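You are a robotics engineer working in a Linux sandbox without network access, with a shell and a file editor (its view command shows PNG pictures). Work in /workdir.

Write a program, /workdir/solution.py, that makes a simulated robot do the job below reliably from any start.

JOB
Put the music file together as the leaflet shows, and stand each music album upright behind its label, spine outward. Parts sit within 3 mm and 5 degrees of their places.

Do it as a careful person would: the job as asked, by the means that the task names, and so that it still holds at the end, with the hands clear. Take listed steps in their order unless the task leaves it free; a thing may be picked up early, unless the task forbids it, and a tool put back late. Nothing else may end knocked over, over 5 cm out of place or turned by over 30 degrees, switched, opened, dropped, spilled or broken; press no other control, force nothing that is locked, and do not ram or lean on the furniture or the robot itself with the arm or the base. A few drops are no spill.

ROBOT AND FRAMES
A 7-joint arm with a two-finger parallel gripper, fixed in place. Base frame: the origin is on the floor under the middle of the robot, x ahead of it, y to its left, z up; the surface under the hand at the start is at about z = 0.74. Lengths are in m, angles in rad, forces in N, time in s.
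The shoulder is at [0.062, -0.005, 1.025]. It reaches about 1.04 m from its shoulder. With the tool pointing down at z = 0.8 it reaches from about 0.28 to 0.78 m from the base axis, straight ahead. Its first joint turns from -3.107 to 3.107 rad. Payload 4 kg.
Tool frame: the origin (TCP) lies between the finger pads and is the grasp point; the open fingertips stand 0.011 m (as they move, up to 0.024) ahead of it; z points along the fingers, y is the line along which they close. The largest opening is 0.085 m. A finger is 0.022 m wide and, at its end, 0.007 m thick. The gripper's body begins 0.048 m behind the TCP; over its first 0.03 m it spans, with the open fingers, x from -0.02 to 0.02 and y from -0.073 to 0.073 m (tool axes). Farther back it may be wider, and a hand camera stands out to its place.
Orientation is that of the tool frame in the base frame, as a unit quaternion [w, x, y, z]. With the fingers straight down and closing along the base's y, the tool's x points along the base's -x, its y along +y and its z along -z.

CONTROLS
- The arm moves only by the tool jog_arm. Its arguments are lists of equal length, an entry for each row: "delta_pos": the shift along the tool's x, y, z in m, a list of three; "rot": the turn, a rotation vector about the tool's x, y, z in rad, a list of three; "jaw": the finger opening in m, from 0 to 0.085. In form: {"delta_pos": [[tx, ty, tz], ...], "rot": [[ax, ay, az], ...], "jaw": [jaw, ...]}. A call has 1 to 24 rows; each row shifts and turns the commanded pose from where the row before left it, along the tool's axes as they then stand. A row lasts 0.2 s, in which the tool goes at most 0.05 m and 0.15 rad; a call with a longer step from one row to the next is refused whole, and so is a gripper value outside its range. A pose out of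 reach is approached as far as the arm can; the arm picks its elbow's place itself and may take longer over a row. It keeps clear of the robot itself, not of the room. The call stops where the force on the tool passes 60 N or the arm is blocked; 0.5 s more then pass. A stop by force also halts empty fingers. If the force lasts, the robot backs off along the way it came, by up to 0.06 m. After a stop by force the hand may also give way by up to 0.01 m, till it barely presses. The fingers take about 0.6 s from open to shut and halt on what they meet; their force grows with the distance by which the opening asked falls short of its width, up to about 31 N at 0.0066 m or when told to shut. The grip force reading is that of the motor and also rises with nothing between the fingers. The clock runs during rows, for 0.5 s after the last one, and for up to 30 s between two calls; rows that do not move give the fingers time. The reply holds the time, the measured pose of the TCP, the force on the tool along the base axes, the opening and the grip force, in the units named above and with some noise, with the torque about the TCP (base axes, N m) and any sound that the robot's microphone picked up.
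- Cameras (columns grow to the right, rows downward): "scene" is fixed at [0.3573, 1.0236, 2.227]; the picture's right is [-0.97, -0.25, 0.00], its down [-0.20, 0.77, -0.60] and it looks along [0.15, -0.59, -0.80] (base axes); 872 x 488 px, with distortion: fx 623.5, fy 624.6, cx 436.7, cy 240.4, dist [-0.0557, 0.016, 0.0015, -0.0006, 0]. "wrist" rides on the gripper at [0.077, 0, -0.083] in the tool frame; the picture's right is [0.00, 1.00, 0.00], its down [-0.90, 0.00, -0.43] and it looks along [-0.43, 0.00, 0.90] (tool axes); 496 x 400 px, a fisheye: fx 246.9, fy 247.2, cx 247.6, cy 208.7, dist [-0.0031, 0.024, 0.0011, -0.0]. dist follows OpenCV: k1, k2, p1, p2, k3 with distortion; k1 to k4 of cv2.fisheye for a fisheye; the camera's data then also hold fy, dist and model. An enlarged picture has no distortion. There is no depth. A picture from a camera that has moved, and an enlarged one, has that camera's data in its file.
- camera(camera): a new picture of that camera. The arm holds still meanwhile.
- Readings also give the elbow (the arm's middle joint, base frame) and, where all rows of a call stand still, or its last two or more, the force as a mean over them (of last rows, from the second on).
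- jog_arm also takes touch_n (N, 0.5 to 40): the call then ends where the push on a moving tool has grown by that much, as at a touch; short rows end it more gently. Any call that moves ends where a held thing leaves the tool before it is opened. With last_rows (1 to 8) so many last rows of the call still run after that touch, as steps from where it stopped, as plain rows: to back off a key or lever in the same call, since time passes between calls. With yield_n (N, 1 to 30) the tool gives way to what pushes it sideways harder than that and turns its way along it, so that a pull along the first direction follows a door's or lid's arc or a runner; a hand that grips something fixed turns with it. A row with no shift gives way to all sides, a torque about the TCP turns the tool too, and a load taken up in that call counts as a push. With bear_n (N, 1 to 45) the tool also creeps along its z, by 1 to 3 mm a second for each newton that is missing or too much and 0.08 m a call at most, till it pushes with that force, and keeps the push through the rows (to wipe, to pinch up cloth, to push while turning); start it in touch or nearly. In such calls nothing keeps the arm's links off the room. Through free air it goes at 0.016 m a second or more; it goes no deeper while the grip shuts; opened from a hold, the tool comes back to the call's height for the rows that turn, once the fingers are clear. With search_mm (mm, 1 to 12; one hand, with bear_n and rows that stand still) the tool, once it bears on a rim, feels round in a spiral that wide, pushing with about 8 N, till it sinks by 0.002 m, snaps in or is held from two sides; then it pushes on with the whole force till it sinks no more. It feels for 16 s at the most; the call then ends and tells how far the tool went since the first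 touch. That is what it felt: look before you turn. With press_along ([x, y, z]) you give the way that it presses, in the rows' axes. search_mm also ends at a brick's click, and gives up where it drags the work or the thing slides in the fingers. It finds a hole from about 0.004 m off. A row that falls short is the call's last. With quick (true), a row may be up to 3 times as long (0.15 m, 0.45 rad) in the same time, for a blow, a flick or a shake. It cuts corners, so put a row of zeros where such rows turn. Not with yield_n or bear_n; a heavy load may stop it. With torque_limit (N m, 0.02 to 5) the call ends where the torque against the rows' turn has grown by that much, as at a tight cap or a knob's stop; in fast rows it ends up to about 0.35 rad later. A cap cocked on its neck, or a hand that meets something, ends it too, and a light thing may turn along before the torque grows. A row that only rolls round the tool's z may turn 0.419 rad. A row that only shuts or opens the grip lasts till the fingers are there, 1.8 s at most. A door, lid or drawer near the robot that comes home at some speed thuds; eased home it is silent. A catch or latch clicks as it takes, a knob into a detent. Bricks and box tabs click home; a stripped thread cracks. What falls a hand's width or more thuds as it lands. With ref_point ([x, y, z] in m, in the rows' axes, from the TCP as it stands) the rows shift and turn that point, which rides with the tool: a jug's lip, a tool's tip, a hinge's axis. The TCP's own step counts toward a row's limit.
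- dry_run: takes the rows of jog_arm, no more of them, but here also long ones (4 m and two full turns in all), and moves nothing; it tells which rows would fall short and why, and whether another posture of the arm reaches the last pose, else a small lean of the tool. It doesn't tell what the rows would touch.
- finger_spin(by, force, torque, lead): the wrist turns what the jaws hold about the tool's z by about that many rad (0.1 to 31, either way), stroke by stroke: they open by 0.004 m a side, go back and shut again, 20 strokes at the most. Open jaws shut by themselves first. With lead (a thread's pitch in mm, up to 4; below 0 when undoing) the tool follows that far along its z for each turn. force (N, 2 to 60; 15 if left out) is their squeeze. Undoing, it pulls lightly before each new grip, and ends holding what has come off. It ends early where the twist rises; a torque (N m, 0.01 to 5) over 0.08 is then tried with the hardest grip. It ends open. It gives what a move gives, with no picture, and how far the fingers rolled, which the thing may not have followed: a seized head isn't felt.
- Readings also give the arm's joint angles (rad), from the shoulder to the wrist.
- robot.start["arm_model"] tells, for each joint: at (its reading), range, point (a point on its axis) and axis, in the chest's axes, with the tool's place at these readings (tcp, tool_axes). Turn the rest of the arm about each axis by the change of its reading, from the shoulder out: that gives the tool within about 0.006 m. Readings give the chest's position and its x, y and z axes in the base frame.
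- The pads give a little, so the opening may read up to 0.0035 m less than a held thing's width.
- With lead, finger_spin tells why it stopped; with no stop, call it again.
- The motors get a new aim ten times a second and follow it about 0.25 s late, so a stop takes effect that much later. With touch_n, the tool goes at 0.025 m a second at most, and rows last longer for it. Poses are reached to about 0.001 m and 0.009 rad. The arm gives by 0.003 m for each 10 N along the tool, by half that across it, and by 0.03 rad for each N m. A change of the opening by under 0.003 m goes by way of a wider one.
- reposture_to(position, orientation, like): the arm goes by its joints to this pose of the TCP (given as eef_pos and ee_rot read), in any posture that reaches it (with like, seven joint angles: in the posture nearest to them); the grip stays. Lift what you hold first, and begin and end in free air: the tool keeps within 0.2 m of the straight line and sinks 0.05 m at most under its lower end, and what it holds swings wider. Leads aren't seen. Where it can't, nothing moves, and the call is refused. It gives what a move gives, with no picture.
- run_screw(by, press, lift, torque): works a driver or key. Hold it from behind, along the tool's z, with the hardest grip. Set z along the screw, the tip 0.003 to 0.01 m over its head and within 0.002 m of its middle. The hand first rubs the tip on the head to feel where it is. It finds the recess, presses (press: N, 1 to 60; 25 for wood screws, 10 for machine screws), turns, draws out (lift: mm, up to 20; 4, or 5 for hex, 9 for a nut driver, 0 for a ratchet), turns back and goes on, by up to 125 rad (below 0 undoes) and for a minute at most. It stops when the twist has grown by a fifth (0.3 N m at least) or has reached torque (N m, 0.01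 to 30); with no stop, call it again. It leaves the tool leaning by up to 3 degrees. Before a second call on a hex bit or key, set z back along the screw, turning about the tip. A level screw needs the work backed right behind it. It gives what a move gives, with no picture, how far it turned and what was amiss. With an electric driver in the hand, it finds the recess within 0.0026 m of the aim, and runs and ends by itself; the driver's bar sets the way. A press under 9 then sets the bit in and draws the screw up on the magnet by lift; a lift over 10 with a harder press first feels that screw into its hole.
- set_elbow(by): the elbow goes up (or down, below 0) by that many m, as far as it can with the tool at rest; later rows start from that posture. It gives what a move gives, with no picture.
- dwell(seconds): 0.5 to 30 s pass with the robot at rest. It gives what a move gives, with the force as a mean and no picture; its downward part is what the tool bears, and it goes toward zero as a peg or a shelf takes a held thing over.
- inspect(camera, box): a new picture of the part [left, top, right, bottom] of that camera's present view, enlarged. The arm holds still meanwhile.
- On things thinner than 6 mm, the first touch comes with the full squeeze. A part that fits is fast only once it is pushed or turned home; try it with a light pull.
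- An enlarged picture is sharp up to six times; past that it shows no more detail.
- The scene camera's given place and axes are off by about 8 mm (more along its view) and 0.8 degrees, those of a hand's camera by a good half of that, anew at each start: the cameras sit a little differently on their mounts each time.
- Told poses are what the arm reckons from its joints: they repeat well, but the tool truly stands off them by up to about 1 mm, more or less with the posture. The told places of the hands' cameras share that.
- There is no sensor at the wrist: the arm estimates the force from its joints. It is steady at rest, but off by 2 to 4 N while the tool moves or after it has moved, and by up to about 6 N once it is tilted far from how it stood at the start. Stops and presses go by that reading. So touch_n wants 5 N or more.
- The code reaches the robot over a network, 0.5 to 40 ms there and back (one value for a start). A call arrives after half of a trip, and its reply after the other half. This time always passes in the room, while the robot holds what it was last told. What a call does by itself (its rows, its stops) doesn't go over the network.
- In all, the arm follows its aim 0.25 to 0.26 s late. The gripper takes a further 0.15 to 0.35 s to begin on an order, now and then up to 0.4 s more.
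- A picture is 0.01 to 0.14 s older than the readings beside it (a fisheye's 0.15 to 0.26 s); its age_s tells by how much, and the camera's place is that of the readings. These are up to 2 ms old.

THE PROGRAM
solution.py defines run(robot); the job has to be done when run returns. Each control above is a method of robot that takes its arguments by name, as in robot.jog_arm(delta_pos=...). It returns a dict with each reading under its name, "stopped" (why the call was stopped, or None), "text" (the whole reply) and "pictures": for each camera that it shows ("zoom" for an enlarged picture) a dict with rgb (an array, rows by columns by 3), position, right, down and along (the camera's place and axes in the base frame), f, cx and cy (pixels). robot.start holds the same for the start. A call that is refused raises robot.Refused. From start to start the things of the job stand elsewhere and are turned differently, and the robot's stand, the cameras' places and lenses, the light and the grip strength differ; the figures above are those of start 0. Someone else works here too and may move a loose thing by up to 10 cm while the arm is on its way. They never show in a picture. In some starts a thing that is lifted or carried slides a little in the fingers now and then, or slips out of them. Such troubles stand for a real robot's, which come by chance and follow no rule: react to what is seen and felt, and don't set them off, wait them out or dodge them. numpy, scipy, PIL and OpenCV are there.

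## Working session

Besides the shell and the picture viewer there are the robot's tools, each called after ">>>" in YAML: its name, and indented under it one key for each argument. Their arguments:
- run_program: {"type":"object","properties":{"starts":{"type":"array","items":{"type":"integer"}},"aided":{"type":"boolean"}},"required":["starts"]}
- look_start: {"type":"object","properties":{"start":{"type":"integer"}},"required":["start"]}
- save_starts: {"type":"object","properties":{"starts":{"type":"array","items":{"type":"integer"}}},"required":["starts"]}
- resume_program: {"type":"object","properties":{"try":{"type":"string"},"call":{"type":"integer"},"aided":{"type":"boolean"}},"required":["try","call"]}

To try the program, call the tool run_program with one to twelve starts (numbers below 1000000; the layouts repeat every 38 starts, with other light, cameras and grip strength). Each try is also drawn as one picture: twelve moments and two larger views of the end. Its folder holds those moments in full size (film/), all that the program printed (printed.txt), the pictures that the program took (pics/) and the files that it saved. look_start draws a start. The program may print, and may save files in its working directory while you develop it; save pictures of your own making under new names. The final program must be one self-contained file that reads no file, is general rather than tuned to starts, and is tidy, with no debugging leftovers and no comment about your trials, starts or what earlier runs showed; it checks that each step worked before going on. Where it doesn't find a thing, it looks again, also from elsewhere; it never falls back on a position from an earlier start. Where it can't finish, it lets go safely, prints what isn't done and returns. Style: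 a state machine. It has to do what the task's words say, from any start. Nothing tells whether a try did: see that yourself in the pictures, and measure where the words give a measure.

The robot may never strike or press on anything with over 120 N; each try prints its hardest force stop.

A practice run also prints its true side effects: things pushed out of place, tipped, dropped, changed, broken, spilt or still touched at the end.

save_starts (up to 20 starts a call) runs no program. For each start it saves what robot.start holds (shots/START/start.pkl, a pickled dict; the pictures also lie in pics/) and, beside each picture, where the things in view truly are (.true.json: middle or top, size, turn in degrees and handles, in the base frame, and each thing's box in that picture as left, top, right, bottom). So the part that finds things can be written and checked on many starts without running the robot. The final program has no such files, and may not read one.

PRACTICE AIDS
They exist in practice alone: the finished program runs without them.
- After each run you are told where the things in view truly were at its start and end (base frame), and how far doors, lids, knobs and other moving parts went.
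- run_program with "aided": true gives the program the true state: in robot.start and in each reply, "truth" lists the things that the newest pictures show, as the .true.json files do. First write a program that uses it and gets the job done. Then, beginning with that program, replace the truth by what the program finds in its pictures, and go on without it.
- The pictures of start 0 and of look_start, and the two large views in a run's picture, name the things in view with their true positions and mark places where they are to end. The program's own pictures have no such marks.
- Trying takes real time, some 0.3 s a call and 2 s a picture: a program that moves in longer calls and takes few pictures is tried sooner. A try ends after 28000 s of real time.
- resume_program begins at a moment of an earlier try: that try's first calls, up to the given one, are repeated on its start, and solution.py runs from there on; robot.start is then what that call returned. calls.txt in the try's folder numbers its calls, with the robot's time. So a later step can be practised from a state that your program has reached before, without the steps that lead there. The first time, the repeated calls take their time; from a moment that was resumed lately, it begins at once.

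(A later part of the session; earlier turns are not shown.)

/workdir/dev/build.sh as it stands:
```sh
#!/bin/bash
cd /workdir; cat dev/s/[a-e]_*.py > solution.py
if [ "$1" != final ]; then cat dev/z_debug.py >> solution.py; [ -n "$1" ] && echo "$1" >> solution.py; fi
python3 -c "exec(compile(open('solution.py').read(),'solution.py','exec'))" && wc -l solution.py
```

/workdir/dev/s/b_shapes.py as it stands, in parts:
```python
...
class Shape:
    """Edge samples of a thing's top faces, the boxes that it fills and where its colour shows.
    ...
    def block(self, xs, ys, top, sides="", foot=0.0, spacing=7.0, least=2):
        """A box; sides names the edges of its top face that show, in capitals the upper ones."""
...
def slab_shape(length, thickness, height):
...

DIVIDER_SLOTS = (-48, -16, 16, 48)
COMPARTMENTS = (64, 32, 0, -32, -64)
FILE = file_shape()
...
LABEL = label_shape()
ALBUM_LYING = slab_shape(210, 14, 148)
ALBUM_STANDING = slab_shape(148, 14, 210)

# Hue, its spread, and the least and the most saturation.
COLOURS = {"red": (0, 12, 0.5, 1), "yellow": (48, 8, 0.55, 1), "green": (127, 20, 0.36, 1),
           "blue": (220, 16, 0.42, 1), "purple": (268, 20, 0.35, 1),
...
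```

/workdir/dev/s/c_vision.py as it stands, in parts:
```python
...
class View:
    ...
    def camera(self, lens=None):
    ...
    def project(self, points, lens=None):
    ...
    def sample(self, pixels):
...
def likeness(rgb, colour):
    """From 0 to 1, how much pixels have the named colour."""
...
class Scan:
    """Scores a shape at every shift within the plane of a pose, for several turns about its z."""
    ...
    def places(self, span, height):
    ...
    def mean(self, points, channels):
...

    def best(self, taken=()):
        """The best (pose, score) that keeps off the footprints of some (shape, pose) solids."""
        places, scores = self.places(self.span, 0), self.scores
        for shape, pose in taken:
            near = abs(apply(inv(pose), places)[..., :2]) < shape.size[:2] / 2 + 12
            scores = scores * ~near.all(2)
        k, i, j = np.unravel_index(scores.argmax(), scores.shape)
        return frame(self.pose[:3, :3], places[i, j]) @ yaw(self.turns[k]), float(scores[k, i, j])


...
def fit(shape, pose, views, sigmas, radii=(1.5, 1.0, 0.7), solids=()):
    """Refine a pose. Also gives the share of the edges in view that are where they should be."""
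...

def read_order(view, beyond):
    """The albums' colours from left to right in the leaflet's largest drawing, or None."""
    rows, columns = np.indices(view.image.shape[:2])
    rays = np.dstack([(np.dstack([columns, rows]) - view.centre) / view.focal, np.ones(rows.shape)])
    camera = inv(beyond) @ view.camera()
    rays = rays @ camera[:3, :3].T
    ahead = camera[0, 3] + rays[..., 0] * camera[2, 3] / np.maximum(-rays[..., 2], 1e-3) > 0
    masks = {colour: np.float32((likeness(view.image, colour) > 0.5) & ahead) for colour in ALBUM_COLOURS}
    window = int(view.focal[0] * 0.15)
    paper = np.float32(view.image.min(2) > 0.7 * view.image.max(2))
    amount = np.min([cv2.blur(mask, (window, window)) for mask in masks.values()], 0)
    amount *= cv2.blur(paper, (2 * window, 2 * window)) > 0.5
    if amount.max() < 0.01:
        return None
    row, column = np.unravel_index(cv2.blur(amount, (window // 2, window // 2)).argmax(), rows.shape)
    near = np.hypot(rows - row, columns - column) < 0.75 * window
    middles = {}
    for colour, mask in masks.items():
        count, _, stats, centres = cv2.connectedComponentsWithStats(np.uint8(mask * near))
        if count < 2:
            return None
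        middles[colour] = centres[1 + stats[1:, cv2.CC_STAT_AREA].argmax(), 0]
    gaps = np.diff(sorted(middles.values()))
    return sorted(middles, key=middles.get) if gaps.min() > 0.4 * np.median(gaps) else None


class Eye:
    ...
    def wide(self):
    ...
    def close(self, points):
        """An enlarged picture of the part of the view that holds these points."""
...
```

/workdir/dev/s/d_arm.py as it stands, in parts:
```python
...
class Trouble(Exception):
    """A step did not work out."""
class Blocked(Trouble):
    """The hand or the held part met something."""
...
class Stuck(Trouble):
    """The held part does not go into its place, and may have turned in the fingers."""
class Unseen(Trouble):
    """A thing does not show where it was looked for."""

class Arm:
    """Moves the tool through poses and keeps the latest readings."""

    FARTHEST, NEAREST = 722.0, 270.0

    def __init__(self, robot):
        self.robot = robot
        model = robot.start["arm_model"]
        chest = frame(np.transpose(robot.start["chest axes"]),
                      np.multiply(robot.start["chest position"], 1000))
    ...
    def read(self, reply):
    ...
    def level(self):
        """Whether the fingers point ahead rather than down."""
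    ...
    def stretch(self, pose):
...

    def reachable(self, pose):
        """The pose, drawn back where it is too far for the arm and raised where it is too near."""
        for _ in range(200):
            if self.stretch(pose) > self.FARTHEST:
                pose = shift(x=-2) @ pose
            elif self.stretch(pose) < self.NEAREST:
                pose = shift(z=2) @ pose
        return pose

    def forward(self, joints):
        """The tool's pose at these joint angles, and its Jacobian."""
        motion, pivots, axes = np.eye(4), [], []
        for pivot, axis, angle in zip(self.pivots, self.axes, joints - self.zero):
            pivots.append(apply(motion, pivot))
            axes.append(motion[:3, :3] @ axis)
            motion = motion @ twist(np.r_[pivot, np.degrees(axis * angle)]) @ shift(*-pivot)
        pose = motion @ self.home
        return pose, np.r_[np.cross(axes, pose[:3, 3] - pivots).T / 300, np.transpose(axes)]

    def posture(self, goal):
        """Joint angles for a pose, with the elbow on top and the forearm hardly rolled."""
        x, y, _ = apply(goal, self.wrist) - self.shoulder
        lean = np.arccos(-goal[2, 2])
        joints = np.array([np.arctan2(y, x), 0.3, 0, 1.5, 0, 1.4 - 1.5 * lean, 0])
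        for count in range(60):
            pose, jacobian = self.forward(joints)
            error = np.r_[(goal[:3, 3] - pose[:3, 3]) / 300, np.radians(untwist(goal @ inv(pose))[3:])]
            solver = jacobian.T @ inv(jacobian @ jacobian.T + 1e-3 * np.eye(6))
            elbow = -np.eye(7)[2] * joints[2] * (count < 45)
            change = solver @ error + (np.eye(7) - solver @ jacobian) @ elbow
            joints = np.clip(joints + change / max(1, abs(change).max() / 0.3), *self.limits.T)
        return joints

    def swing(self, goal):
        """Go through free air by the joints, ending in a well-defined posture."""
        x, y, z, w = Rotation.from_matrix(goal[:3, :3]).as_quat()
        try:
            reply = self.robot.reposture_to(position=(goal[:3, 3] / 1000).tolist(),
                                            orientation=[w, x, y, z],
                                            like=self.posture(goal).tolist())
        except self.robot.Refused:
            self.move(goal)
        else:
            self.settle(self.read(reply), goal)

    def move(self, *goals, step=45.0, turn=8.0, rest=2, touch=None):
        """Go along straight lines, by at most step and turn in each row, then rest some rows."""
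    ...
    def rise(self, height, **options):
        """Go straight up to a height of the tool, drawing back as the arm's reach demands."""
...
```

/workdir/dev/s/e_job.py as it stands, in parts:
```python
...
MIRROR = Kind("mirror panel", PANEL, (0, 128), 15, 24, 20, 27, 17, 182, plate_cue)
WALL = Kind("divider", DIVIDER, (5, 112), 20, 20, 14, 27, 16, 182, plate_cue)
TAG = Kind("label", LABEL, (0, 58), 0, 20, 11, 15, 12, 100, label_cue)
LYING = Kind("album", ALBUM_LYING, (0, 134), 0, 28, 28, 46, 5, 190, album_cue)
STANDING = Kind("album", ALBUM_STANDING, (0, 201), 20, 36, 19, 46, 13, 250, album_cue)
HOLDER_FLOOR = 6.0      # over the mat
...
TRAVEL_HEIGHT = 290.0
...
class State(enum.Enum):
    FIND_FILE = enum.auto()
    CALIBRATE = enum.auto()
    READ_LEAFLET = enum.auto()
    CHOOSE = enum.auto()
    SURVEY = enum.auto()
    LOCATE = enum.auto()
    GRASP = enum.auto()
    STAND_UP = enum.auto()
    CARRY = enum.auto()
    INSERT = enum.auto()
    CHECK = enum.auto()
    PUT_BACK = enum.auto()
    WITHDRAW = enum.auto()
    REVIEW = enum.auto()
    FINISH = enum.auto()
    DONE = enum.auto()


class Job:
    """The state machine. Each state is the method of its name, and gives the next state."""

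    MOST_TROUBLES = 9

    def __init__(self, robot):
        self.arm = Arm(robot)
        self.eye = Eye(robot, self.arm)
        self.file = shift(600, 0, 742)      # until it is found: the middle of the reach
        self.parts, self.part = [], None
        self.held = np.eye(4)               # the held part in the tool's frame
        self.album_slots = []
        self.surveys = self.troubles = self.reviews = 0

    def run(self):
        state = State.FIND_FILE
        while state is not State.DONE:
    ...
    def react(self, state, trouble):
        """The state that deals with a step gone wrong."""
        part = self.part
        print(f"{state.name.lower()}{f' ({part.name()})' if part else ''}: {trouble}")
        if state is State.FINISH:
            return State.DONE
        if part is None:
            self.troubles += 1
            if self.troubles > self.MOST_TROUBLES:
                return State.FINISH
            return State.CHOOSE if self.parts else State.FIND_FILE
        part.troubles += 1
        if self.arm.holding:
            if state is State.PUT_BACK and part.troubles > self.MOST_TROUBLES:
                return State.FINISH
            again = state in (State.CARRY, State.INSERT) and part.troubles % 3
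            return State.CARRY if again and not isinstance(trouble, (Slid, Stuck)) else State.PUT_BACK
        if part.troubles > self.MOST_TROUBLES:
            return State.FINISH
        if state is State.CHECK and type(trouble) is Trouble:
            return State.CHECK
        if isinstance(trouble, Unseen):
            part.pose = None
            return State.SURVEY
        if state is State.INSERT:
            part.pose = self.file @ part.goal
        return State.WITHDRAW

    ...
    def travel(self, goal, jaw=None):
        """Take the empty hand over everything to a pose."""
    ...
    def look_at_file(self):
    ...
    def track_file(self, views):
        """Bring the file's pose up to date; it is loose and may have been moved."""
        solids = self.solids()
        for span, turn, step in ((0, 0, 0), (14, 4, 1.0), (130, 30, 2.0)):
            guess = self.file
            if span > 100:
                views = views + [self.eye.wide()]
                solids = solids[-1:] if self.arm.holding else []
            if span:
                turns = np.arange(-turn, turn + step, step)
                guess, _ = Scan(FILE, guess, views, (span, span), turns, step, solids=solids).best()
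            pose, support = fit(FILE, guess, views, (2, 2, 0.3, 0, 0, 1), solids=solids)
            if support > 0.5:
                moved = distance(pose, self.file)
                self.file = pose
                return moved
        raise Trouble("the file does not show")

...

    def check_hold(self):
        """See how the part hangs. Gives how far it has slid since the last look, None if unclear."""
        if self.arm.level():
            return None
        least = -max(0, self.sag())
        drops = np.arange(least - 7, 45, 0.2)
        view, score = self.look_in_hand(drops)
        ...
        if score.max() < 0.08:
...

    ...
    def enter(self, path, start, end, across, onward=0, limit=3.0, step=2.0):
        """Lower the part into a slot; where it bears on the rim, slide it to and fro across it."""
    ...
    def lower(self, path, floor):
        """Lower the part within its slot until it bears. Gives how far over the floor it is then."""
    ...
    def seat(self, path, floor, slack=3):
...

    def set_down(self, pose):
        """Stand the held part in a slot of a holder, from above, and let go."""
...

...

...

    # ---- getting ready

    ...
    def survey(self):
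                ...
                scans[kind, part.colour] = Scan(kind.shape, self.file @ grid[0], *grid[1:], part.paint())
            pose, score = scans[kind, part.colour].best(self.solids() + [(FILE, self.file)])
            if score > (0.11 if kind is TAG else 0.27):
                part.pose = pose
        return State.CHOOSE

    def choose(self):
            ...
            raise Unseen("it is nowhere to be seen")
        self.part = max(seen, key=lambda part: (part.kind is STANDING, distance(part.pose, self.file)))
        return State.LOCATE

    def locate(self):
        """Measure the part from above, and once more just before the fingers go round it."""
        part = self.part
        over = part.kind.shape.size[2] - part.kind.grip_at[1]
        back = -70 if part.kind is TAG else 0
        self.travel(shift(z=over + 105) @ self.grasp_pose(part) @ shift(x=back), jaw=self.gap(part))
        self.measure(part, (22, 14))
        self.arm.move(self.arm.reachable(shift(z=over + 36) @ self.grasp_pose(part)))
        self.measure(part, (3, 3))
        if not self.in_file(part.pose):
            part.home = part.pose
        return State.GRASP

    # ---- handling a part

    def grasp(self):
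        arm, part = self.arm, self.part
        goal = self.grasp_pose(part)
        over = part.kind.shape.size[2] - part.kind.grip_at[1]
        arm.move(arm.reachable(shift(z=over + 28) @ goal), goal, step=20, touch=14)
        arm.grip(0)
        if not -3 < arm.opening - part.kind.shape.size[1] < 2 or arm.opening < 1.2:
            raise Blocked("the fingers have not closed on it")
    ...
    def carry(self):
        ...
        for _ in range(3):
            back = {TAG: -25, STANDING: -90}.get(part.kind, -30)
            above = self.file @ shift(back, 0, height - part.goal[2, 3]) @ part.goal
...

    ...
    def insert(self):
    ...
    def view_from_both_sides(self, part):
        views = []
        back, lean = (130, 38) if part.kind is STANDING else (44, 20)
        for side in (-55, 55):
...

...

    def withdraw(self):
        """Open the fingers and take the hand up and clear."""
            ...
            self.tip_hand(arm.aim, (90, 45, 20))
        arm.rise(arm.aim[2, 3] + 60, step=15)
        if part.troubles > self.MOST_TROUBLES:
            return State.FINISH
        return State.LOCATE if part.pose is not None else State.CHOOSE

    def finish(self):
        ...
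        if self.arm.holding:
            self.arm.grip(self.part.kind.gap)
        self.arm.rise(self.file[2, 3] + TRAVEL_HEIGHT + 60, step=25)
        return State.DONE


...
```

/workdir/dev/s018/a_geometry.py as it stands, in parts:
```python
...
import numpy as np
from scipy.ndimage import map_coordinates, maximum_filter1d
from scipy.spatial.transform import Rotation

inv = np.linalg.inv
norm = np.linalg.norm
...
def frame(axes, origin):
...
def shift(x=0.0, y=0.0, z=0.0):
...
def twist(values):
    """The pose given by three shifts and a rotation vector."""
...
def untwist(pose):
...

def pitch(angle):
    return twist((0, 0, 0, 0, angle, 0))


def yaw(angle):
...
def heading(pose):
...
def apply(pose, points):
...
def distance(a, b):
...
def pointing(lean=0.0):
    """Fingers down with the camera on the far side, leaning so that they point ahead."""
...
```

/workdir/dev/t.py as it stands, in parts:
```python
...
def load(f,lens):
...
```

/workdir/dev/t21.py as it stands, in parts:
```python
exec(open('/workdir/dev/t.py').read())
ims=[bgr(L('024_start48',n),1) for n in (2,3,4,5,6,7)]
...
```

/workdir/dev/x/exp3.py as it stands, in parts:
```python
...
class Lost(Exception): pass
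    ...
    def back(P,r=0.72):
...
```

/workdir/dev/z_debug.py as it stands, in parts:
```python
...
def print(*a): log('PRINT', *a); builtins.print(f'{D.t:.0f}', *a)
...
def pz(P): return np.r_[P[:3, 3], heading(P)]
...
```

View /workdir/runs/024_start48/film.png

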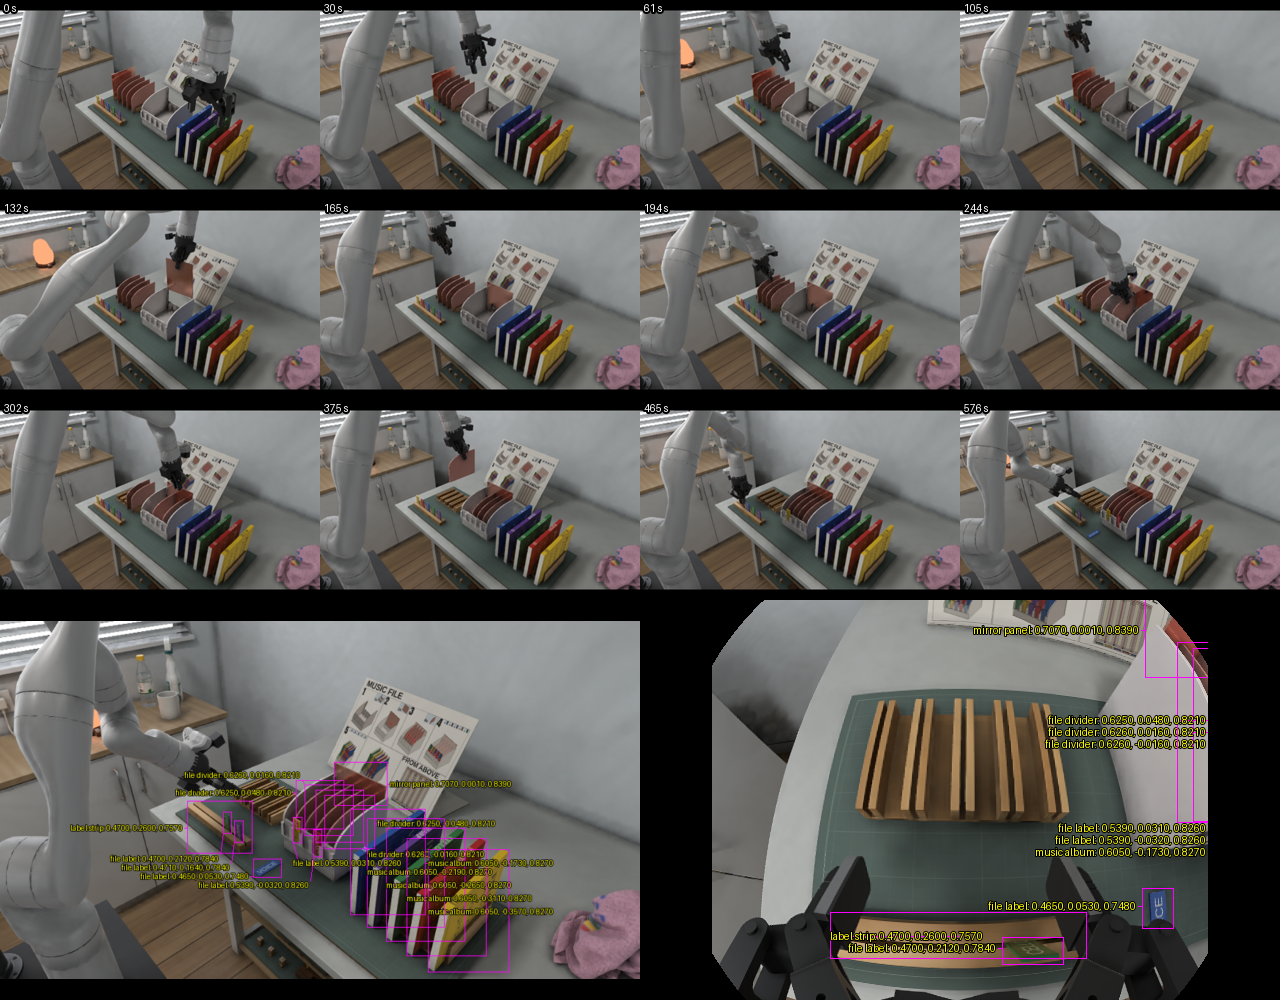

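```bash
cd /workdir; awk '$2>=220 && $2<=228' runs/019_start50/calls.txt | cut -c1-260; grep -h -E "SHORT|fell short|REFUSED|POSTURE" runs/01[89]_*/log.txt | cut -c1-230 | awk '{ $1=""; print }' | sort | uniq -c | sort -rn | head -20; awk '$1>=700' runs/019_start55/log.txt | grep -v END | cut -c1-220 | head -30; cat runs/023_start55/printed.txt | cut -c1-900
```

```text
151 220.6 s jog_arm
152 221.9 s jog_arm
153 221.9 s inspect
154 224.9 s jog_arm
155 225.7 s jog_arm
156 226.9 s jog_arm
157 226.9 s inspect
      9  PRINT withdraw (red album): the arm fell short
      5  REFUSED reposture_to it found no way there; nothing moved
      1  PRINT put_back (copper mirror panel): the arm fell short
      1  PRINT finish (red album): the arm fell short
      1  PRINT check (red album): the arm fell short
  730    feel 67 -2.9 -2.6 -1.9 -2.0 -3.1 -1.7 -2.6 -3.1 -1.5 -3.4 -3.2
  735    STOP jog_arm stopped in row 10: the force on the tool changed by as much as was asked F [-0.1, 0.7, 1.0]
  735    lower -0.7 F [-0.1  0.7  1. ]
  753 LOCATE red album [-0.7  0.4  0.   1.2 -0.   1.2  0. ] 
  758    measure v129 scan 0.9 fit [0.95] [ 474.7 -362.7  753.2   -0.1] err [-0.3 -0.7  0.2] tyaw -90.0 tilt 0
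  759    measure v130 scan 0.71 fit [0.97] [ 474.5 -362.8  753.2   -0.1] err [-0.5 -0.8  0.2] tyaw -90.0 tilt 0
  759 GRASP red album [-0.9  0.5 -0.   1.5 -0.3  1.   1. ] 
  766    sag v131 [0.6, 0.65]
  766    hold v131 scan None fit [1.0] grip [  0.4   0.2 201.3] err [ 0.1 -1.  -0. ] tyaw -90.0 tilt 0
  766 CARRY red album [-0.9  0.4 -0.   1.5 -0.3  1.   1. ] 
  772    file v132 scan None fit [0.83] [523.3 -52.  748.3  -0.5] err [-0.7 -1.   0.8] tyaw -90.0 tilt 0
  772    sag v133 [0.54, 0.52]
  772    hold v133 scan None fit [1.0] grip [  0.4   0.2 201.8] err [ 0.5 -1.1 -0.4] tyaw -91.0 tilt 0
  772 INSERT red album [-0.5 -0.1 -0.2  1.5 -0.1  1.4  0.3] 
  784    STOP jog_arm stopped in row 13: the force on the tool changed by as much as was asked F [0.0, -0.4, -3.2]
  784    lower -2.3 F [ 0.  -0.4 -3.2]
  787 CHECK red album [-0.4  0.2 -0.2  1.8 -0.   0.8  0.2] 
  790 PRINT check (red album): the arm fell short
  790    REACT v134 scan None fit None -> WITHDRAW
  790 WITHDRAW red album [-0.5 -0.2  0.2  2.2 -0.6  0.7  1.1] 
  792 PRINT withdraw (red album): the arm fell short
  792    REACT v134 scan None fit None -> WITHDRAW
  792 WITHDRAW red album [-0.5 -0.2  0.2  2.2 -0.6  0.7  1.1] 
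  793 PRINT withdraw (red album): the arm fell short
  793    REACT v134 scan None fit None -> WITHDRAW
  793 WITHDRAW red album [-0.5 -0.2  0.2  2.2 -0.6  0.7  1.1] 
  795 PRINT withdraw (red album): the arm fell short
  795    REACT v134 scan None fit None -> WITHDRAW
  795 WITHDRAW red album [-0.5 -0.2  0.2  2.2 -0.6  0.7  1.1] 
  796 PRINT withdraw (red album): the arm fell short
790 pose [ 394.7 -138.  1065.3   -0.5] 344.78906289575485 [-0.5 -0.2  0.2  2.2 -0.6  0.7  1.1] [  57.9   -4.9 1024.9]
790 [ 394.9  -27.8 1065.3   -0.5] 320.3056393164875 would fall short: row 1 (row 1: the arm would meet the robot's body; short by 0.109 m and 0.0 rad; another posture of the arm reaches the last pose)
790 [ 394.7 -138.  1105.3   -0.5] 378.3772617779407 would fall short: row 1 (row 1: the arm would meet the robot's body; short by 0.036 m and 0.0 rad; another posture of the arm reaches the last pose)
790 2.49 times; it has an f, cx and cy of its own
```

```bash
cd /workdir; cat > dev/x/r3.py <<'E'
def short(job):
    arm = job.arm; print('pose', pz(arm.pose))
    def go(P):
        a = arm.aim
        try: arm.move(P); s = 'ok'
        except Trouble as t: s = str(t)
        print('asked', P[:3, 3] - a[:3, 3], 'error', arm.pose[:3, 3] - P[:3, 3], s)
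    go(shift(x=40, y=-20) @ arm.pose)
    go(shift(x=-60, y=130) @ arm.pose)
    go(shift(x=40, y=-20) @ arm.pose)
    go(shift(x=40, y=-20) @ arm.pose)
    for turn in (180, 170, -170):
        arm.swing(job.file @ shift(-125, 0, 330) @ yaw(turn) @ pointing(0)); print(turn, arm.joints, untwist(inv(arm.aim) @ arm.pose))
        go(shift(z=-280) @ shift(x=-30) @ arm.aim); print(arm.joints, untwist(inv(arm.aim) @ arm.pose))
        go(shift(z=280) @ arm.aim)
    raise SystemExit
RESUME = [('019_start55', 561, 134, 'CHECK', short)]
E
dev/build.sh "$(cat dev/x/r3.py)"
```

```text
1440 solution.py
```

>>> resume_program:
  try: "019_start55"
  call: 561
  aided: true

```text
start 55: the program ran to its end; ended at 856 s after 13 calls; force stops 0; side effects: none; picture: runs/025_start55/film.png
truly, at the start (base frame, m): mirror panel middle [0.535, 0.288, 0.833], turned 0.0 degrees; file divider middle [0.535, 0.248, 0.815], turned -90.0 degrees; file divider middle [0.535, 0.208, 0.815], turned -90.0 degrees; file divider middle [0.535, 0.168, 0.815], turned -90.0 degrees; file divider middle [0.535, 0.128, 0.815], turned -90.0 degrees; file label middle [0.37, 0.162, 0.784], turned -90.0 degrees; music album middle [0.505, -0.315, 0.827], turned -90.0 degrees; file label middle [0.37, 0.306, 0.784], turned -90.0 degrees; music album middle [0.505, -0.407, 0.827], turned -90.0 degrees; file label middle [0.37, 0.114, 0.784], turned -90.0 degrees; music album middle [0.505, -0.269, 0.827], turned -90.0 degrees; file label middle [0.37, 0.258, 0.784], turned -90.0 degrees; music album middle [0.505, -0.361, 0.827], turned -90.0 degrees; file label middle [0.37, 0.21, 0.784], turned -90.0 degrees; music album middle [0.505, -0.223, 0.827], turned -90.0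 degrees; label strip middle [0.37, 0.21, 0.757], turned 0.0 degrees
truly, at the end (base frame, m): mirror panel middle [0.607, -0.052, 0.839], turned -90.0 degrees; file divider middle [0.525, -0.003, 0.821], turned -91.0 degrees; file divider middle [0.525, -0.099, 0.821], turned -90.0 degrees; file divider middle [0.525, -0.035, 0.821], turned -91.0 degrees; file divider middle [0.526, -0.067, 0.821], turned -90.0 degrees; file label middle [0.44, 0.014, 0.826], turned -90.0 degrees; music album middle [0.505, -0.315, 0.827], turned -90.0 degrees; file label middle [0.44, -0.018, 0.826], turned -90.0 degrees; music album middle [0.525, -0.019, 0.864], turned -91.0 degrees; file label middle [0.439, -0.05, 0.826], turned -90.0 degrees; music album middle [0.505, -0.269, 0.827], turned -90.0 degrees; file label middle [0.439, -0.082, 0.826], turned -90.0 degrees; music album middle [0.525, -0.083, 0.864], turned -91.0 degrees; file label middle [0.438, -0.114, 0.826], turned -91.0 degrees; music album middle [0.505, -0.223, 0.827], turned -90.0 degrees; music file middle [0.524, -0.051, 0.818], turned -90.0 degrees
790 pose [ 394.5 -138.  1065.4   -0.5]
791 asked [ 40. -20.   0.] error [-0.8 -0.4 -0.8] ok
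793 asked [-60.8 129.6  -0.8] error [-0.7 -0.6  0. ] ok
794 asked [ 39.3 -20.6   0. ] error [-0.7  0.  -0.2] ok
795 asked [ 39.3 -20.   -0.2] error [-0.6  0.3 -0.9] ok
806 180 [-0.2  0.1 -0.   1.7  0.   1.4 -3. ] [-0.   0.2  0.1 -0.2  0.2 -0.1]
808 asked [ -30.    0. -280.] error [-0.8  0.3 -0.1] ok
808 [-0.   0.5  0.2  2.3 -0.2  0.4 -2.7] [ 0.8  0.3  0.1 -0.2  0.2 -0.1]
811 asked [  0.   0. 280.] error [-0.8  0.8 -0.2] ok
829 170 [-0.5  0.1 -0.4  1.7  0.   1.4  3.1] [ 0.2 -0.1  0.1  0.1 -0.1  0. ]
831 asked [ -30.    0. -280.] error [-0.3  0.1 -0.2] ok
831 [-0.4  0.5 -0.3  2.3  0.4  0.4  2.7] [ 0.3  0.1  0.2  0.1 -0.1  0. ]
834 asked [  0.   0. 280.] error [-0.4 -0.4 -0.2] ok
851 -170 [-0.2  0.1 -0.1  1.7  0.   1.4 -2.8] [ 0.4 -0.4  0.4 -0.2 -0.  -0.2]
854 asked [ -30.    0. -280.] error [-0.7 -0.4 -0.3] ok
854 [-0.1  0.5  0.1  2.3 -0.1  0.4 -2.7] [ 0.7 -0.3  0.3 -0.2  0.1 -0.2]
856 asked [  0.   0. 280.] error [-0.2  0.1  0. ] ok
```

```bash
cd /workdir; cp -r dev/s dev/s019; cat > dev/p1.py <<'E'
import sys; sys.path.insert(0,'/workdir/dev'); from sub import sub
sub('s/a_geometry.py',[
('from scipy.ndimage import map_coordinates, maximum_filter1d\n','from scipy.ndimage import map_coordinates, maximum_filter1d, uniform_filter\nfrom scipy.optimize import least_squares\n'),
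('def pitch(angle):','''def roll(angle):
    return twist((0, 0, 0, angle, 0, 0))


def pitch(angle):'''),
])
sub('s/b_shapes.py',[
('DIVIDER_SLOTS = (','''def rack_shape():
    shape = Shape((120, 179.2, 31), pale=True)
    shape.block((-60, 60), (-89.6, 89.6), 6)
    for y, side in itertools.product(range(-80, 81, 40), (-1, 1)):
        shape.block((-60, 60), (y + 2.4 * side, y + 9.6 * side), 31, "xXyY", spacing=15)
    return shape


DIVIDER_SLOTS = ('''),
('ALBUM_STANDING = slab_shape(148, 14, 210)\n','''ALBUM_STANDING = slab_shape(148, 14, 210)
RACK = rack_shape()
STRIP = slab_shape(48, 36, 14)      # the piece of the label strip round one label's foot
'''),
])
sub('s/c_vision.py',[
('''    def best(self, taken=()):
        """The best (pose, score) that keeps off the footprints of some (shape, pose) solids."""''',
'''    def best(self, taken=(), margin=12):
        """The best (pose, score) that keeps off the footprints of some (shape, pose) solids."""'''),
('''            near = abs(apply(inv(pose), places)[..., :2]) < shape.size[:2] / 2 + 12
            scores = scores * ~near.all(2)''','''            off = abs(apply(inv(pose), places)[..., :2]) - shape.size[:2] / 2
            scores = scores * (off.max(2) > (12 if shape is LABEL else margin))'''),
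('def read_order(view, beyond):','''def find_colour(views, colour, places, allowed):
    """The place of a grid round which the views agree best on a colour, and how well they do."""
    shares = np.sort([likeness(view.sample(view.project(places)), colour) for view in views], 0)
    score = uniform_filter(shares[:2].mean(0) * allowed, (5, 5, 1))
    index = np.unravel_index(score.argmax(), score.shape)
    return places[index], score[index]


def fit_outline(shape, views, colour, near):
    """The pose of a box's middle, any way up, that fits its patch of colour in each view.

    Also gives the typical miss in mm.
    """
    angles = np.radians(np.arange(0, 360, 15))
    ways = np.array([np.cos(angles), np.sin(angles)])
    corners = shape.corners() - shape.corners().mean(0)
    patches = []
    for view in views:
        mask = np.uint8(likeness(view.image, colour) > 0.3)
        contours, _ = cv2.findContours(mask, cv2.RETR_EXTERNAL, cv2.CHAIN_APPROX_SIMPLE)
        if not contours:
            return shift(*near), np.inf
        extents = (max(contours, key=cv2.contourArea)[:, 0] @ ways).max(0)
        patches.append((view, extents, view.focal[0] / norm(view.camera()[:3, 3] - near)))

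    def misses(values):
        points, blur = apply(twist(values), corners), values[6]
        return np.concatenate([((view.project(points) @ ways).max(0) - extents) / scale + blur
                               for view, extents, scale in patches] + [[3 * blur]])

    def solve(values, loss):
        return least_squares(misses, values, loss=loss, f_scale=0.4, max_nfev=25)

    starts = [np.r_[untwist(shift(*near) @ yaw(turn) @ roll(tilt) @ pitch(spin)), 0]
              for turn in range(0, 360, 60) for tilt, spin in ((25, 0), (70, 0), (35, 90))]
    best = min((solve(start, "soft_l1") for start in starts), key=lambda found: found.cost)
    best = solve(best.x, "cauchy")
    return twist(best.x), np.quantile(abs(best.fun), 0.7)


def right_way_up(middle, view):
    """A label's pose from that of its middle: -y toward the view, the lettering running down z."""
    if apply(inv(middle), view.camera()[:3, 3])[1] > 0:
        middle = middle @ yaw(180)
    xs, zs = np.mgrid[-9:9:0.2, -29:29:0.2]
    face = view.sample(view.project(apply(middle, np.dstack([xs, np.full(xs.shape, -1.5), zs]))))
    ink = norm(face - np.median(face, (0, 1)), axis=2)
    _, _, stats, centres = cv2.connectedComponentsWithStats(np.uint8(ink > np.quantile(ink, 0.95) / 2))
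    left, _, width, _, area = stats[1:].T
    heavy_side = area @ (centres[1:, 0] - left - (width - 1) / 2)    # capitals begin with their stems
    head = middle[2, 2] if abs(middle[2, 2]) > 0.85 else heavy_side
    return middle @ pitch(0 if head > 0 else 180) @ shift(z=-LABEL.size[2] / 2)


def read_order(view, beyond):'''),
])
sub('s/d_arm.py',[
('class Arm:\n','''def fingertip(opening):
    """How far the fingertips stand ahead of the tool's origin."""
    return 24 - 13 * ((opening - 10) / 75) ** 2


def hand_points(opening):
    """Points that fill the fingers, the gripper, the wrist and the camera, in the tool's frame."""
    half, tip = opening / 2, fingertip(opening)
    boxes = [((-11, half, tip - 20), (11, half + 9, tip)), ((-12, half, -20), (12, half + 16, tip - 20)),
             ((-21, half, -48), (21, half + 36, -17)), ((-23, 0, -110), (23, 74, -46)),
             ((-46, 0, -330), (46, 46, -85)), ((40, 0, -115), (102, 26, -66))]
    grids = [np.meshgrid(*(np.linspace(a, b, 2 + int((b - a) / 7)) for a, b in zip(*box))) for box in boxes]
    points = np.concatenate([np.reshape(grid, (3, -1)).T for grid in grids])
    return np.r_[points, points * (1, -1, 1)]


def edge_grips(label):
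    """Poses of the tool with its fingertips round two edges of a label, each with the width there."""
    ways = [(0, z) for z in (44, 38, 31, 22, 14)] + [(2, 31)]
    leans = (0, 12, -12, 24, -24, 45, -45, 35, -35)
    for (axis, z), depth, lean in itertools.product(ways, (6, 3.5, 1), leans):
        if abs(label[2, axis]) < 0.4:
            y = label[:3, axis] * (1 if label[1, axis] < 0 else -1)
            x = np.cross(y, (0, 0, -1)) / norm(y[:2])
            tip = frame(np.c_[x, y, np.cross(x, y)], apply(label, (0, 0, z))) @ pitch(lean)
            width = LABEL.size[axis]
            for turn in (0, 180):
                yield tip @ shift(z=depth - fingertip(width)) @ yaw(turn), width


class Relief:
    """How high some (shape, pose) solids stand over the mat, on a grid of 1 mm round a pose."""

    SIZE = 1400

    def __init__(self, middle, solids):
        self.grid = shift(self.SIZE / 2, self.SIZE / 2) @ inv(middle)
        heights = np.zeros((self.SIZE, self.SIZE), np.float32)
        tops = [apply(self.grid @ pose, [(x0, y0, z), (x1, y0, z), (x1, y1, z), (x0, y1, z)])
                for shape, pose in solids for (x0, y0, _), (x1, y1, z) in shape.boxes]
        for top in sorted(tops, key=lambda top: top[0, 2]):
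            cv2.fillConvexPoly(heights, np.int32(top[:, 1::-1].round()), top[0, 2])
        self.heights = cv2.dilate(heights, np.ones((5, 5)))

    def clearance(self, pose, points):
        points = apply(self.grid @ pose, points)
        x, y = np.clip(points[:, :2].round().astype(int), 0, self.SIZE - 1).T
        return (points[:, 2] - self.heights[x, y]).min()


class Arm:
'''),
(('    def reachable(self, pose):','    def forward(self'),'''    def reachable(self, pose):
        """The pose, drawn back where it is too far, and moved off where the arm would meet itself."""
        for _ in range(200):
            wrist = apply(pose, self.wrist) - self.shoulder
            if norm(wrist) > self.FARTHEST:
                pose = shift(x=-2) @ pose
            elif norm(wrist - (0, 0, 420)) < 245:
                pose = shift(x=2) @ pose
            elif norm(wrist) < self.NEAREST:
                pose = shift(z=2) @ pose
            else:
                break
        return pose

    def at_ease(self, pose):
        """Whether the arm works well at a pose: in reach, the fingers neither flat nor turned back."""
        return (self.NEAREST < self.stretch(pose) < self.FARTHEST - 15
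                and pose[2, 2] < -0.52 and pose[0, 2] > -0.3)

'''),
(('        x, y, _ = apply(goal, self.wrist) - self.shoulder','    def swing(self'),'''        def misses(joints):
            error = untwist(inv(goal) @ self.forward(joints))
            return np.r_[error[:3] / 5, error[3:], joints[2]]

        x, y, _ = apply(goal, self.wrist) - self.shoulder
        bearing, lean = np.arctan2(y, x), np.arccos(-goal[2, 2])
        side = yaw(-np.degrees(bearing)) @ goal
        spin = np.arctan2(-side[0, 1], -side[1, 1])
        low, high = self.limits.T + ((0.02,), (-0.02,))
        start = np.clip([bearing, 0.3, 0, 1.5, 0, 1.4 - 1.5 * lean, spin], low, high)
        return least_squares(misses, start, bounds=(low, high), max_nfev=30).x

'''),
(('        """The tool\'s pose at these joint angles, and its Jacobian."""','    def posture(self'),'''        """The tool's pose at these joint angles."""
        motion = np.eye(4)
        for pivot, axis, angle in zip(self.pivots, self.axes, joints - self.zero):
            motion = motion @ twist(np.r_[pivot, np.degrees(axis * angle)]) @ shift(*-pivot)
        return motion @ self.home

'''),
])
sub('s/e_job.py',[
('''    SURVEY = enum.auto()
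''','''    SURVEY = enum.auto()
    DRAW_FILE = enum.auto()
'''),
('''    WITHDRAW = enum.auto()
''','''    SEARCH = enum.auto()
    PICK_UP = enum.auto()
    STAND_LABEL = enum.auto()
    LAY_LABEL = enum.auto()
    WITHDRAW = enum.auto()
'''),
('MOST_TROUBLES = 9','MOST_TROUBLES = 14'),
('''        self.album_slots = []
''','''        self.album_slots = []
        self.drawn = False                  # whether the file has been pulled nearer
        self.rack = self.relief = None      # the emptied rack, and all that stands on the mat
        self.fallen = None                  # the pose of a label that has fallen
'''),
(('        if self.arm.holding:\n            if state is State.PUT_BACK','        if state is State.INSERT:\n'),'''        spent = part.troubles > self.MOST_TROUBLES
        if self.arm.holding:
            if spent and state in (State.PUT_BACK, State.LAY_LABEL):
                return State.FINISH
            if self.held_by_edges():
                return State.LAY_LABEL
            again = state in (State.CARRY, State.INSERT) and part.troubles % 3
            return State.CARRY if again and not isinstance(trouble, (Slid, Stuck)) else State.PUT_BACK
        if spent:
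            return State.FINISH
        if state is State.CHECK and type(trouble) is Trouble:
            return State.CHECK
        if isinstance(trouble, Unseen):
            part.pose = None
            if state is State.CHOOSE and part.home is not None and part.kind is not LYING:
                return State.CHECK
            lost_label = part.kind is TAG and part.home is not None and state is not State.SEARCH
            return State.SEARCH if lost_label else State.SURVEY
'''),
('            if support > 0.5:\n                moved','            if support > (0.5 if span else 0.42):\n                moved'),
('''    def check_hold(self):''','''    def held_by_edges(self):
        return self.part.kind is TAG and self.arm.opening > 15

    def check_hold(self):'''),
('''        if self.arm.level():
            return None''','''        if self.arm.level() or self.held_by_edges():
            return None'''),
(('    def set_down(self, pose):','    # ---- getting ready'),'''    def let_go(self):
        self.arm.grip(max(self.part.kind.gap, self.arm.opening + 10))

    def set_down(self, pose):
        """Stand the held part in a slot of a holder, from above, and let go."""
        sunk = self.part.kind.sunk
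        droop = 12 if self.arm.level() else 0       # an album hangs askew from a level hand

        def path(height):
            return shift(z=height) @ pose @ shift(y=aside)

        for aside in (0, 2.5, -2.5, 4.5, -4.5):
            try:
                self.enter(path, sunk + 12 + droop, max(6, sunk - 12), pose[:3, 1], limit=4, step=3)
                self.seat(path, 0, 3 + droop)
            except Stuck:
                continue
            self.let_go()
            self.part.pose = path(0)
            return
        raise Stuck("it does not go into its holder")

'''),
('''            pose, score = scans[kind, part.colour].best(self.solids() + [(FILE, self.file)])
            if score > (0.11 if kind is TAG else 0.27):
                part.pose = pose
''','''            margin, least = (45, 0.11) if kind is TAG else (12, 0.27)
            pose, score = scans[kind, part.colour].best(self.solids() + [(FILE, self.file)], margin)
            if score > least:
                part.pose = part.home = pose
'''),
('''distance(part.pose, self.file)))
        return State.LOCATE
''','''distance(part.pose, self.file)))
        if self.part.kind is MIRROR and not self.drawn and self.overreach() > 0:
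            return State.DRAW_FILE
        return State.LOCATE

    def overreach(self):
        """By how much the arm is too short to hold the panel upright over its rails."""
        grip = shift(z=125 + MIRROR.grip_at[1]) @ pointing(MIRROR.lean)
        return self.arm.stretch(self.file @ self.part.goal @ grip) - Arm.FARTHEST

    def draw_file(self):
        """Pull the empty file a little nearer, with the fingers behind its front wall."""
        arm, hook = self.arm, shift(-55, 0, 82) @ pointing()
        self.travel(self.file @ shift(z=150) @ hook, jaw=56)
        self.track_file([self.look_at_file()])
        way = min(38, self.overreach() + 10)
        arm.move(self.file @ shift(z=45) @ hook, rest=0)
        arm.move(self.file @ hook, touch=12)
        self.drawn = True
        arm.move(self.file @ shift(x=-12 - way) @ hook, step=4, touch=25)
        self.file = self.file @ shift(x=-way)
        arm.move(self.file @ hook, self.file @ shift(z=150) @ hook, step=25)
        self.track_file([self.look_at_file()])
        return State.CHOOSE
'''),
('STANDING: -90}','STANDING: -110}'),
('back, lean = (130, 38) if part.kind is STANDING else (44, 20)','back, lean = {STANDING: (130, 38), TAG: (66, 20)}.get(part.kind, (44, 20))'),
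('''        arm.rise(arm.aim[2, 3] + 60, step=15)
        if part.troubles > self.MOST_TROUBLES:
            return State.FINISH
        return State.LOCATE if part.pose is not None else State.CHOOSE
''','''        arm.rise(min(arm.aim[2, 3] + 60, self.file[2, 3] + TRAVEL_HEIGHT), step=15)
        if part.troubles > self.MOST_TROUBLES:
            return State.FINISH
        if part.pose is not None:
            return State.LOCATE
        return State.SEARCH if part.kind is TAG and part.home is not None else State.CHOOSE
'''),
('''            self.arm.grip(self.part.kind.gap)
        self.arm.rise(self.file''','''            self.let_go()
        self.arm.rise(self.file'''),
('''    def withdraw(self):''','''    # ---- a label that has fallen

    def find_rack(self):
        """Measure the emptied rack; it stands where the panel and the dividers stood."""
        homes = [part.home for part in self.parts if part.kind in (MIRROR, WALL)]
        x, y, _ = np.mean([home[:3, 3] for home in homes], 0)
        guess = shift(x, y, self.file[2, 3]) @ yaw(heading(homes[-1]))
        self.travel(guess @ shift(-70, 0, 200) @ pointing(20))
        view = self.eye.close(apply(guess, RACK.corners()))
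        pose, _ = Scan(RACK, guess, [view], (15, 15), np.arange(-4, 4.1, 1), 0.75).best()
        pose, support = fit(RACK, pose, [view], (2, 2, 0, 0, 0, 1))
        self.rack = pose if support > 0.4 else guess

    def search(self):
        """Look for the label's colour all over the mat, and measure how it lies."""
        part, aside = self.part, (0, 30, -30)[self.part.troubles // 3 % 3]
        if self.rack is None:
            self.find_rack()
        views = []
        for y in (320, 140, -40):
            self.travel(self.file @ shift(aside - 170, y, TRAVEL_HEIGHT) @ pointing(12), jaw=85)
            views.append(self.eye.wide())
        grid = np.stack(np.mgrid[-240:100:4, -140:440:4, 2:70:10], -1)
        outside = (abs(grid[..., :2]) > FILE.size[:2] / 2).any(-1)
        spot, score = find_colour(views, part.colour, apply(self.file, grid), outside)
        if score < 0.15:
            raise Unseen("it does not show on the mat")
        views = []
        for x, y in ((-100, -90), (-75, aside), (-100, 90)):
            self.travel(shift(spot[0] + x, spot[1] + y, self.file[2, 3] + 200) @ pointing(8))
            views.append(self.eye.close(spot + np.array(list(itertools.product((-40, 40), repeat=3)))))
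        middle, miss = fit_outline(LABEL, views, part.colour, spot)
        if miss > 1:
            raise Unseen("what shows on the mat is not the label")
        self.fallen = right_way_up(middle, views[1])
        if self.fallen[2, 2] > 0.98 and abs(self.fallen[2, 3] - self.file[2, 3] - HOLDER_FLOOR) < 3:
            turn = heading(inv(self.file) @ self.fallen) % 180
            part.pose = shift(*self.fallen[:3, 3]) @ yaw(heading(self.file) + turn)
            return State.LOCATE
        return State.PICK_UP

    def room(self, tool, hand):
        """How far the hand at this pose keeps over all that stands on the mat."""
        return self.relief.clearance(tool, hand) if self.arm.at_ease(tool) else -np.inf

    def first_place(self, places, held, hand):
        return next((place for place in places if self.room(place @ inv(held), hand) > 1), None)

    def slots(self):
        """The free places in the label strip, the outermost first, each facing both ways."""
        homes = [part.home for part in self.parts if part.kind is TAG and (part.done or part is self.part)]
        homes.sort(key=lambda home: -distance(home, self.file))
        return [home @ yaw(turn) for home in homes for turn in (0, 180)]

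    def beds(self):
        """Places along the rack's bars where a label lies with room for the fingers beside it."""
        return [self.rack @ shift(x, y, 32.5) @ yaw(turn) @ roll(-90) @ shift(z=-31)
                for turn in (90, -90) for x in (-22, 22) for y in (0, 40, -40)]

    def plan_pick_up(self):
        """A grip from which the label can be stood up, or else one to lay it on the rack with."""
        strip = [(STRIP, part.home) for part in self.parts if part.kind is TAG and part.home is not None]
        self.relief = Relief(self.file, self.solids() + strip + [(FILE, self.file), (RACK, self.rack)])
        middle = self.fallen @ shift(z=31)
        gap = self.relief.clearance(middle, [(0, 0, 0)]) - 1.5
        if abs(middle[2, 1]) > 0.99 and abs(gap) < 3:
            turn = np.degrees(np.arctan2(-middle[0, 2], middle[1, 2]))
            self.fallen = shift(*middle[:3, 3] - (0, 0, gap)) @ yaw(turn) @ roll(-90) @ shift(z=-31)
        hands = {width: hand_points(width + 10) for width in LABEL.size[::2]}
        slots, beds, plans = self.slots(), self.beds(), []
        for grip, width in edge_grips(self.fallen):
            held, hand = inv(grip) @ self.fallen, hands[width]
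            if self.room(grip, hand) > 0 and self.first_place(beds, held, hand) is not None:
                if self.first_place(slots, held, hand) is not None:
                    return grip, width, State.STAND_LABEL
                plans.append((grip, width, State.LAY_LABEL))
        if not plans:
            raise Trouble("the fingers have no room round it")
        return min(plans, key=lambda plan: (plan[1], abs((inv(self.fallen) @ plan[0])[2, 3] - 31) > 12))

    def pick_up(self):
        """Grip the fallen label by two of its edges."""
        arm = self.arm
        grip, width, state = self.plan_pick_up()
        self.travel(shift(z=50) @ grip, jaw=width + 10)
        arm.move(shift(z=8) @ grip, touch=12)
        advance = fingertip(width) - fingertip(width + 10)
        try:
            arm.move(shift(z=advance - 2.5) @ grip, step=1.5, touch=7)
        except Blocked:
            arm.move(shift(z=advance + 0.4) @ arm.aim)
        arm.grip(0)
        if not -4 < arm.opening - width < 2:
            self.let_go()
            raise Blocked("the fingers have not closed on it")
        arm.holding, self.held = True, inv(arm.pose) @ self.fallen
        arm.move(shift(*(0, 0, 3) - 12 * self.fallen[:3, 1]) @ arm.aim, step=4)
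        return state

    def fly_to(self, places):
        """Carry the edge-held label to just over the first place that has room."""
        place = self.first_place(places, self.held, hand_points(self.arm.opening + 10))
        if place is None:
            raise Stuck("the hand has no room to put it down")
        self.travel(shift(z=70) @ place @ inv(self.held))
        return place

    def stand_label(self):
        self.set_down(self.fly_to(self.slots()))
        turn = heading(inv(self.file) @ self.part.pose) % 180
        self.part.pose = shift(*self.part.pose[:3, 3]) @ yaw(heading(self.file) + turn)
        return State.WITHDRAW

    def lay_label(self):
        bed = self.fly_to(self.beds())
        self.lower(lambda height: shift(z=height) @ bed, 0)
        self.let_go()
        self.part.troubles += 1
        return State.WITHDRAW

    # ---- taking the hand away

    def withdraw(self):'''),
])
E
python3 dev/p1.py; cat > dev/t22.py <<'E'
exec(open('/workdir/dev/t.py').read())
import types, importlib.util
st=pickle.load(open('shots/48/start.pkl','rb'))
arm=Arm(types.SimpleNamespace(start=st))
old={}; exec(''.join(open(f).read() for f in sorted(glob.glob('dev/s019/[a-e]_*.py'))),old); oarm=old['Arm'](types.SimpleNamespace(start=st))
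t0=time.time()
for x,y,z,turn,lean in [(480,0,1130,0,20),(480,200,1130,0,20),(600,0,1037,-70,15),(600,0,1037,70,15),(370,300,1037,90,0),(640,-300,1107,-27,45),(640,-300,1107,-27,90),(640,-300,1107,-27,125),(640,50,1107,5,90),(640,50,1107,5,120),(500,0,1077,30,45),(400,-50,1037,180,0),(400,-50,1037,170,0),(400,250,1037,0,45)]:
    P=arm.reachable(shift(x,y,z)@yaw(turn)@pointing(lean)); j=arm.posture(P); print(x,y,z,turn,lean,j,abs(j-oarm.posture(P)).max().round(2),untwist(inv(P)@arm.forward(j)).round(1))
for x,y,z,lean in [(370,256,1037,45),(370,256,815,45),(520,456,1037,45),(520,456,815,55),(520,160,815,55),(470,60,1037,12)]:
    P=arm.reachable(shift(x,y,z)@pointing(lean)@yaw(180)); j=arm.posture(P); print(x,y,z,lean,j,untwist(inv(P)@arm.forward(j)).round(1))
print(time.time()-t0)
E
python3 dev/t22.py
```

```text
480 0 1130 0 20 [-0.    0.   -0.    1.65 -0.    1.14  0.  ] 0.0 [-0.  0. -0.  0. -0.  0.]
480 200 1130 0 20 [ 0.56  0.14  0.    1.5   0.2   1.21 -0.6 ] 0.0 [-0. -0.  0.  0.  0.  0.]
600 0 1037 -70 15 [ 0.14  0.52  0.    1.23  0.26  1.35 -1.42] 0.0 [ 0. -0. -0.  0.  0.  0.]
600 0 1037 70 15 [-0.15  0.52 -0.    1.23 -0.26  1.35  1.42] 0.0 [-0. -0.  0. -0. -0. -0.]
370 300 1037 90 0 [ 0.77  0.31 -0.    1.52 -0.    1.32  0.81] 0.0 [ 0.  0.  0. -0.  0.  0.]
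640 -300 1107 -27 45 [-0.48  0.33 -0.    1.56 -0.02  0.47  0.03] 0.0 [ 0.  0. -0. -0.  0. -0.]
640 -300 1107 -27 90 [-0.49  0.52 -0.    2.18  0.02 -1.12 -0.01] 0.0 [ 0. -0. -0. -0. -0.  0.]
640 -300 1107 -27 125 [-0.71  1.07 -0.32  1.98  0.25 -2.02  0.3 ] 0.32 [-0.   0.   0.1  0.  -0.  -0. ]
640 50 1107 5 90 [ 0.08  0.43 -0.    2.4   0.01 -1.26 -0.  ] 0.0 [ 0. -0. -0. -0.  0. -0.]
640 50 1107 5 120 [-0.44  1.16 -0.71  2.26  0.5  -2.02  0.75] 0.74 [-0.   0.1  0.1  0.  -0.  -0. ]
500 0 1077 30 45 [-0.42 -0.01  0.    2.07 -0.93  0.79  1.53] 0.0 [ 0.  0.  0. -0. -0. -0.]
400 -50 1037 180 0 [-1.04  0.25 -1.1   1.75  0.23  1.28  3.03] 6.03 [-0.2  0.1  0.1  0.   0.   0. ]
400 -50 1037 170 0 [ 0.6   0.12  0.85  1.8  -0.1   1.27 -3.03] 6.09 [-0.3 -0.3  0.1 -0.1  0.1 -0.1]
400 250 1037 0 45 [ 1.12  0.06 -0.    2.15  1.03  0.83 -1.81] 0.0 [-0.  0. -0.  0. -0.  0.]
370 256 1037 45 [ 1.23  0.05 -0.    2.17 -2.13 -0.91 -1.87] [-0. -0.  0. -0. -0.  0.]
370 256 815 45 [ 0.95  0.74 -0.37  2.43 -1.3  -1.01 -3.03] [-0.2  0.1 -0.1  0.   0.  -0. ]
520 456 1037 45 [ 1.08  0.57  0.    1.41 -2.27 -0.95 -1.54] [ 0.  0.  0. -0. -0. -0.]
520 456 815 55 [ 1.14  0.96  0.    1.66 -1.56 -0.84 -2.49] [-0. -0.  0.  0.  0. -0.]
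520 160 815 55 [ 0.65  0.55 -0.    2.46 -0.72 -0.86 -3.03] [-0. -0. -0.  0. -0.  0.]
470 60 1037 12 [ 1.15  0.21  1.19  1.8  -0.23  1.06 -3.03] [-0.3 -0.1  0.2 -0.1  0.1 -0. ]
1.048978328704834
```

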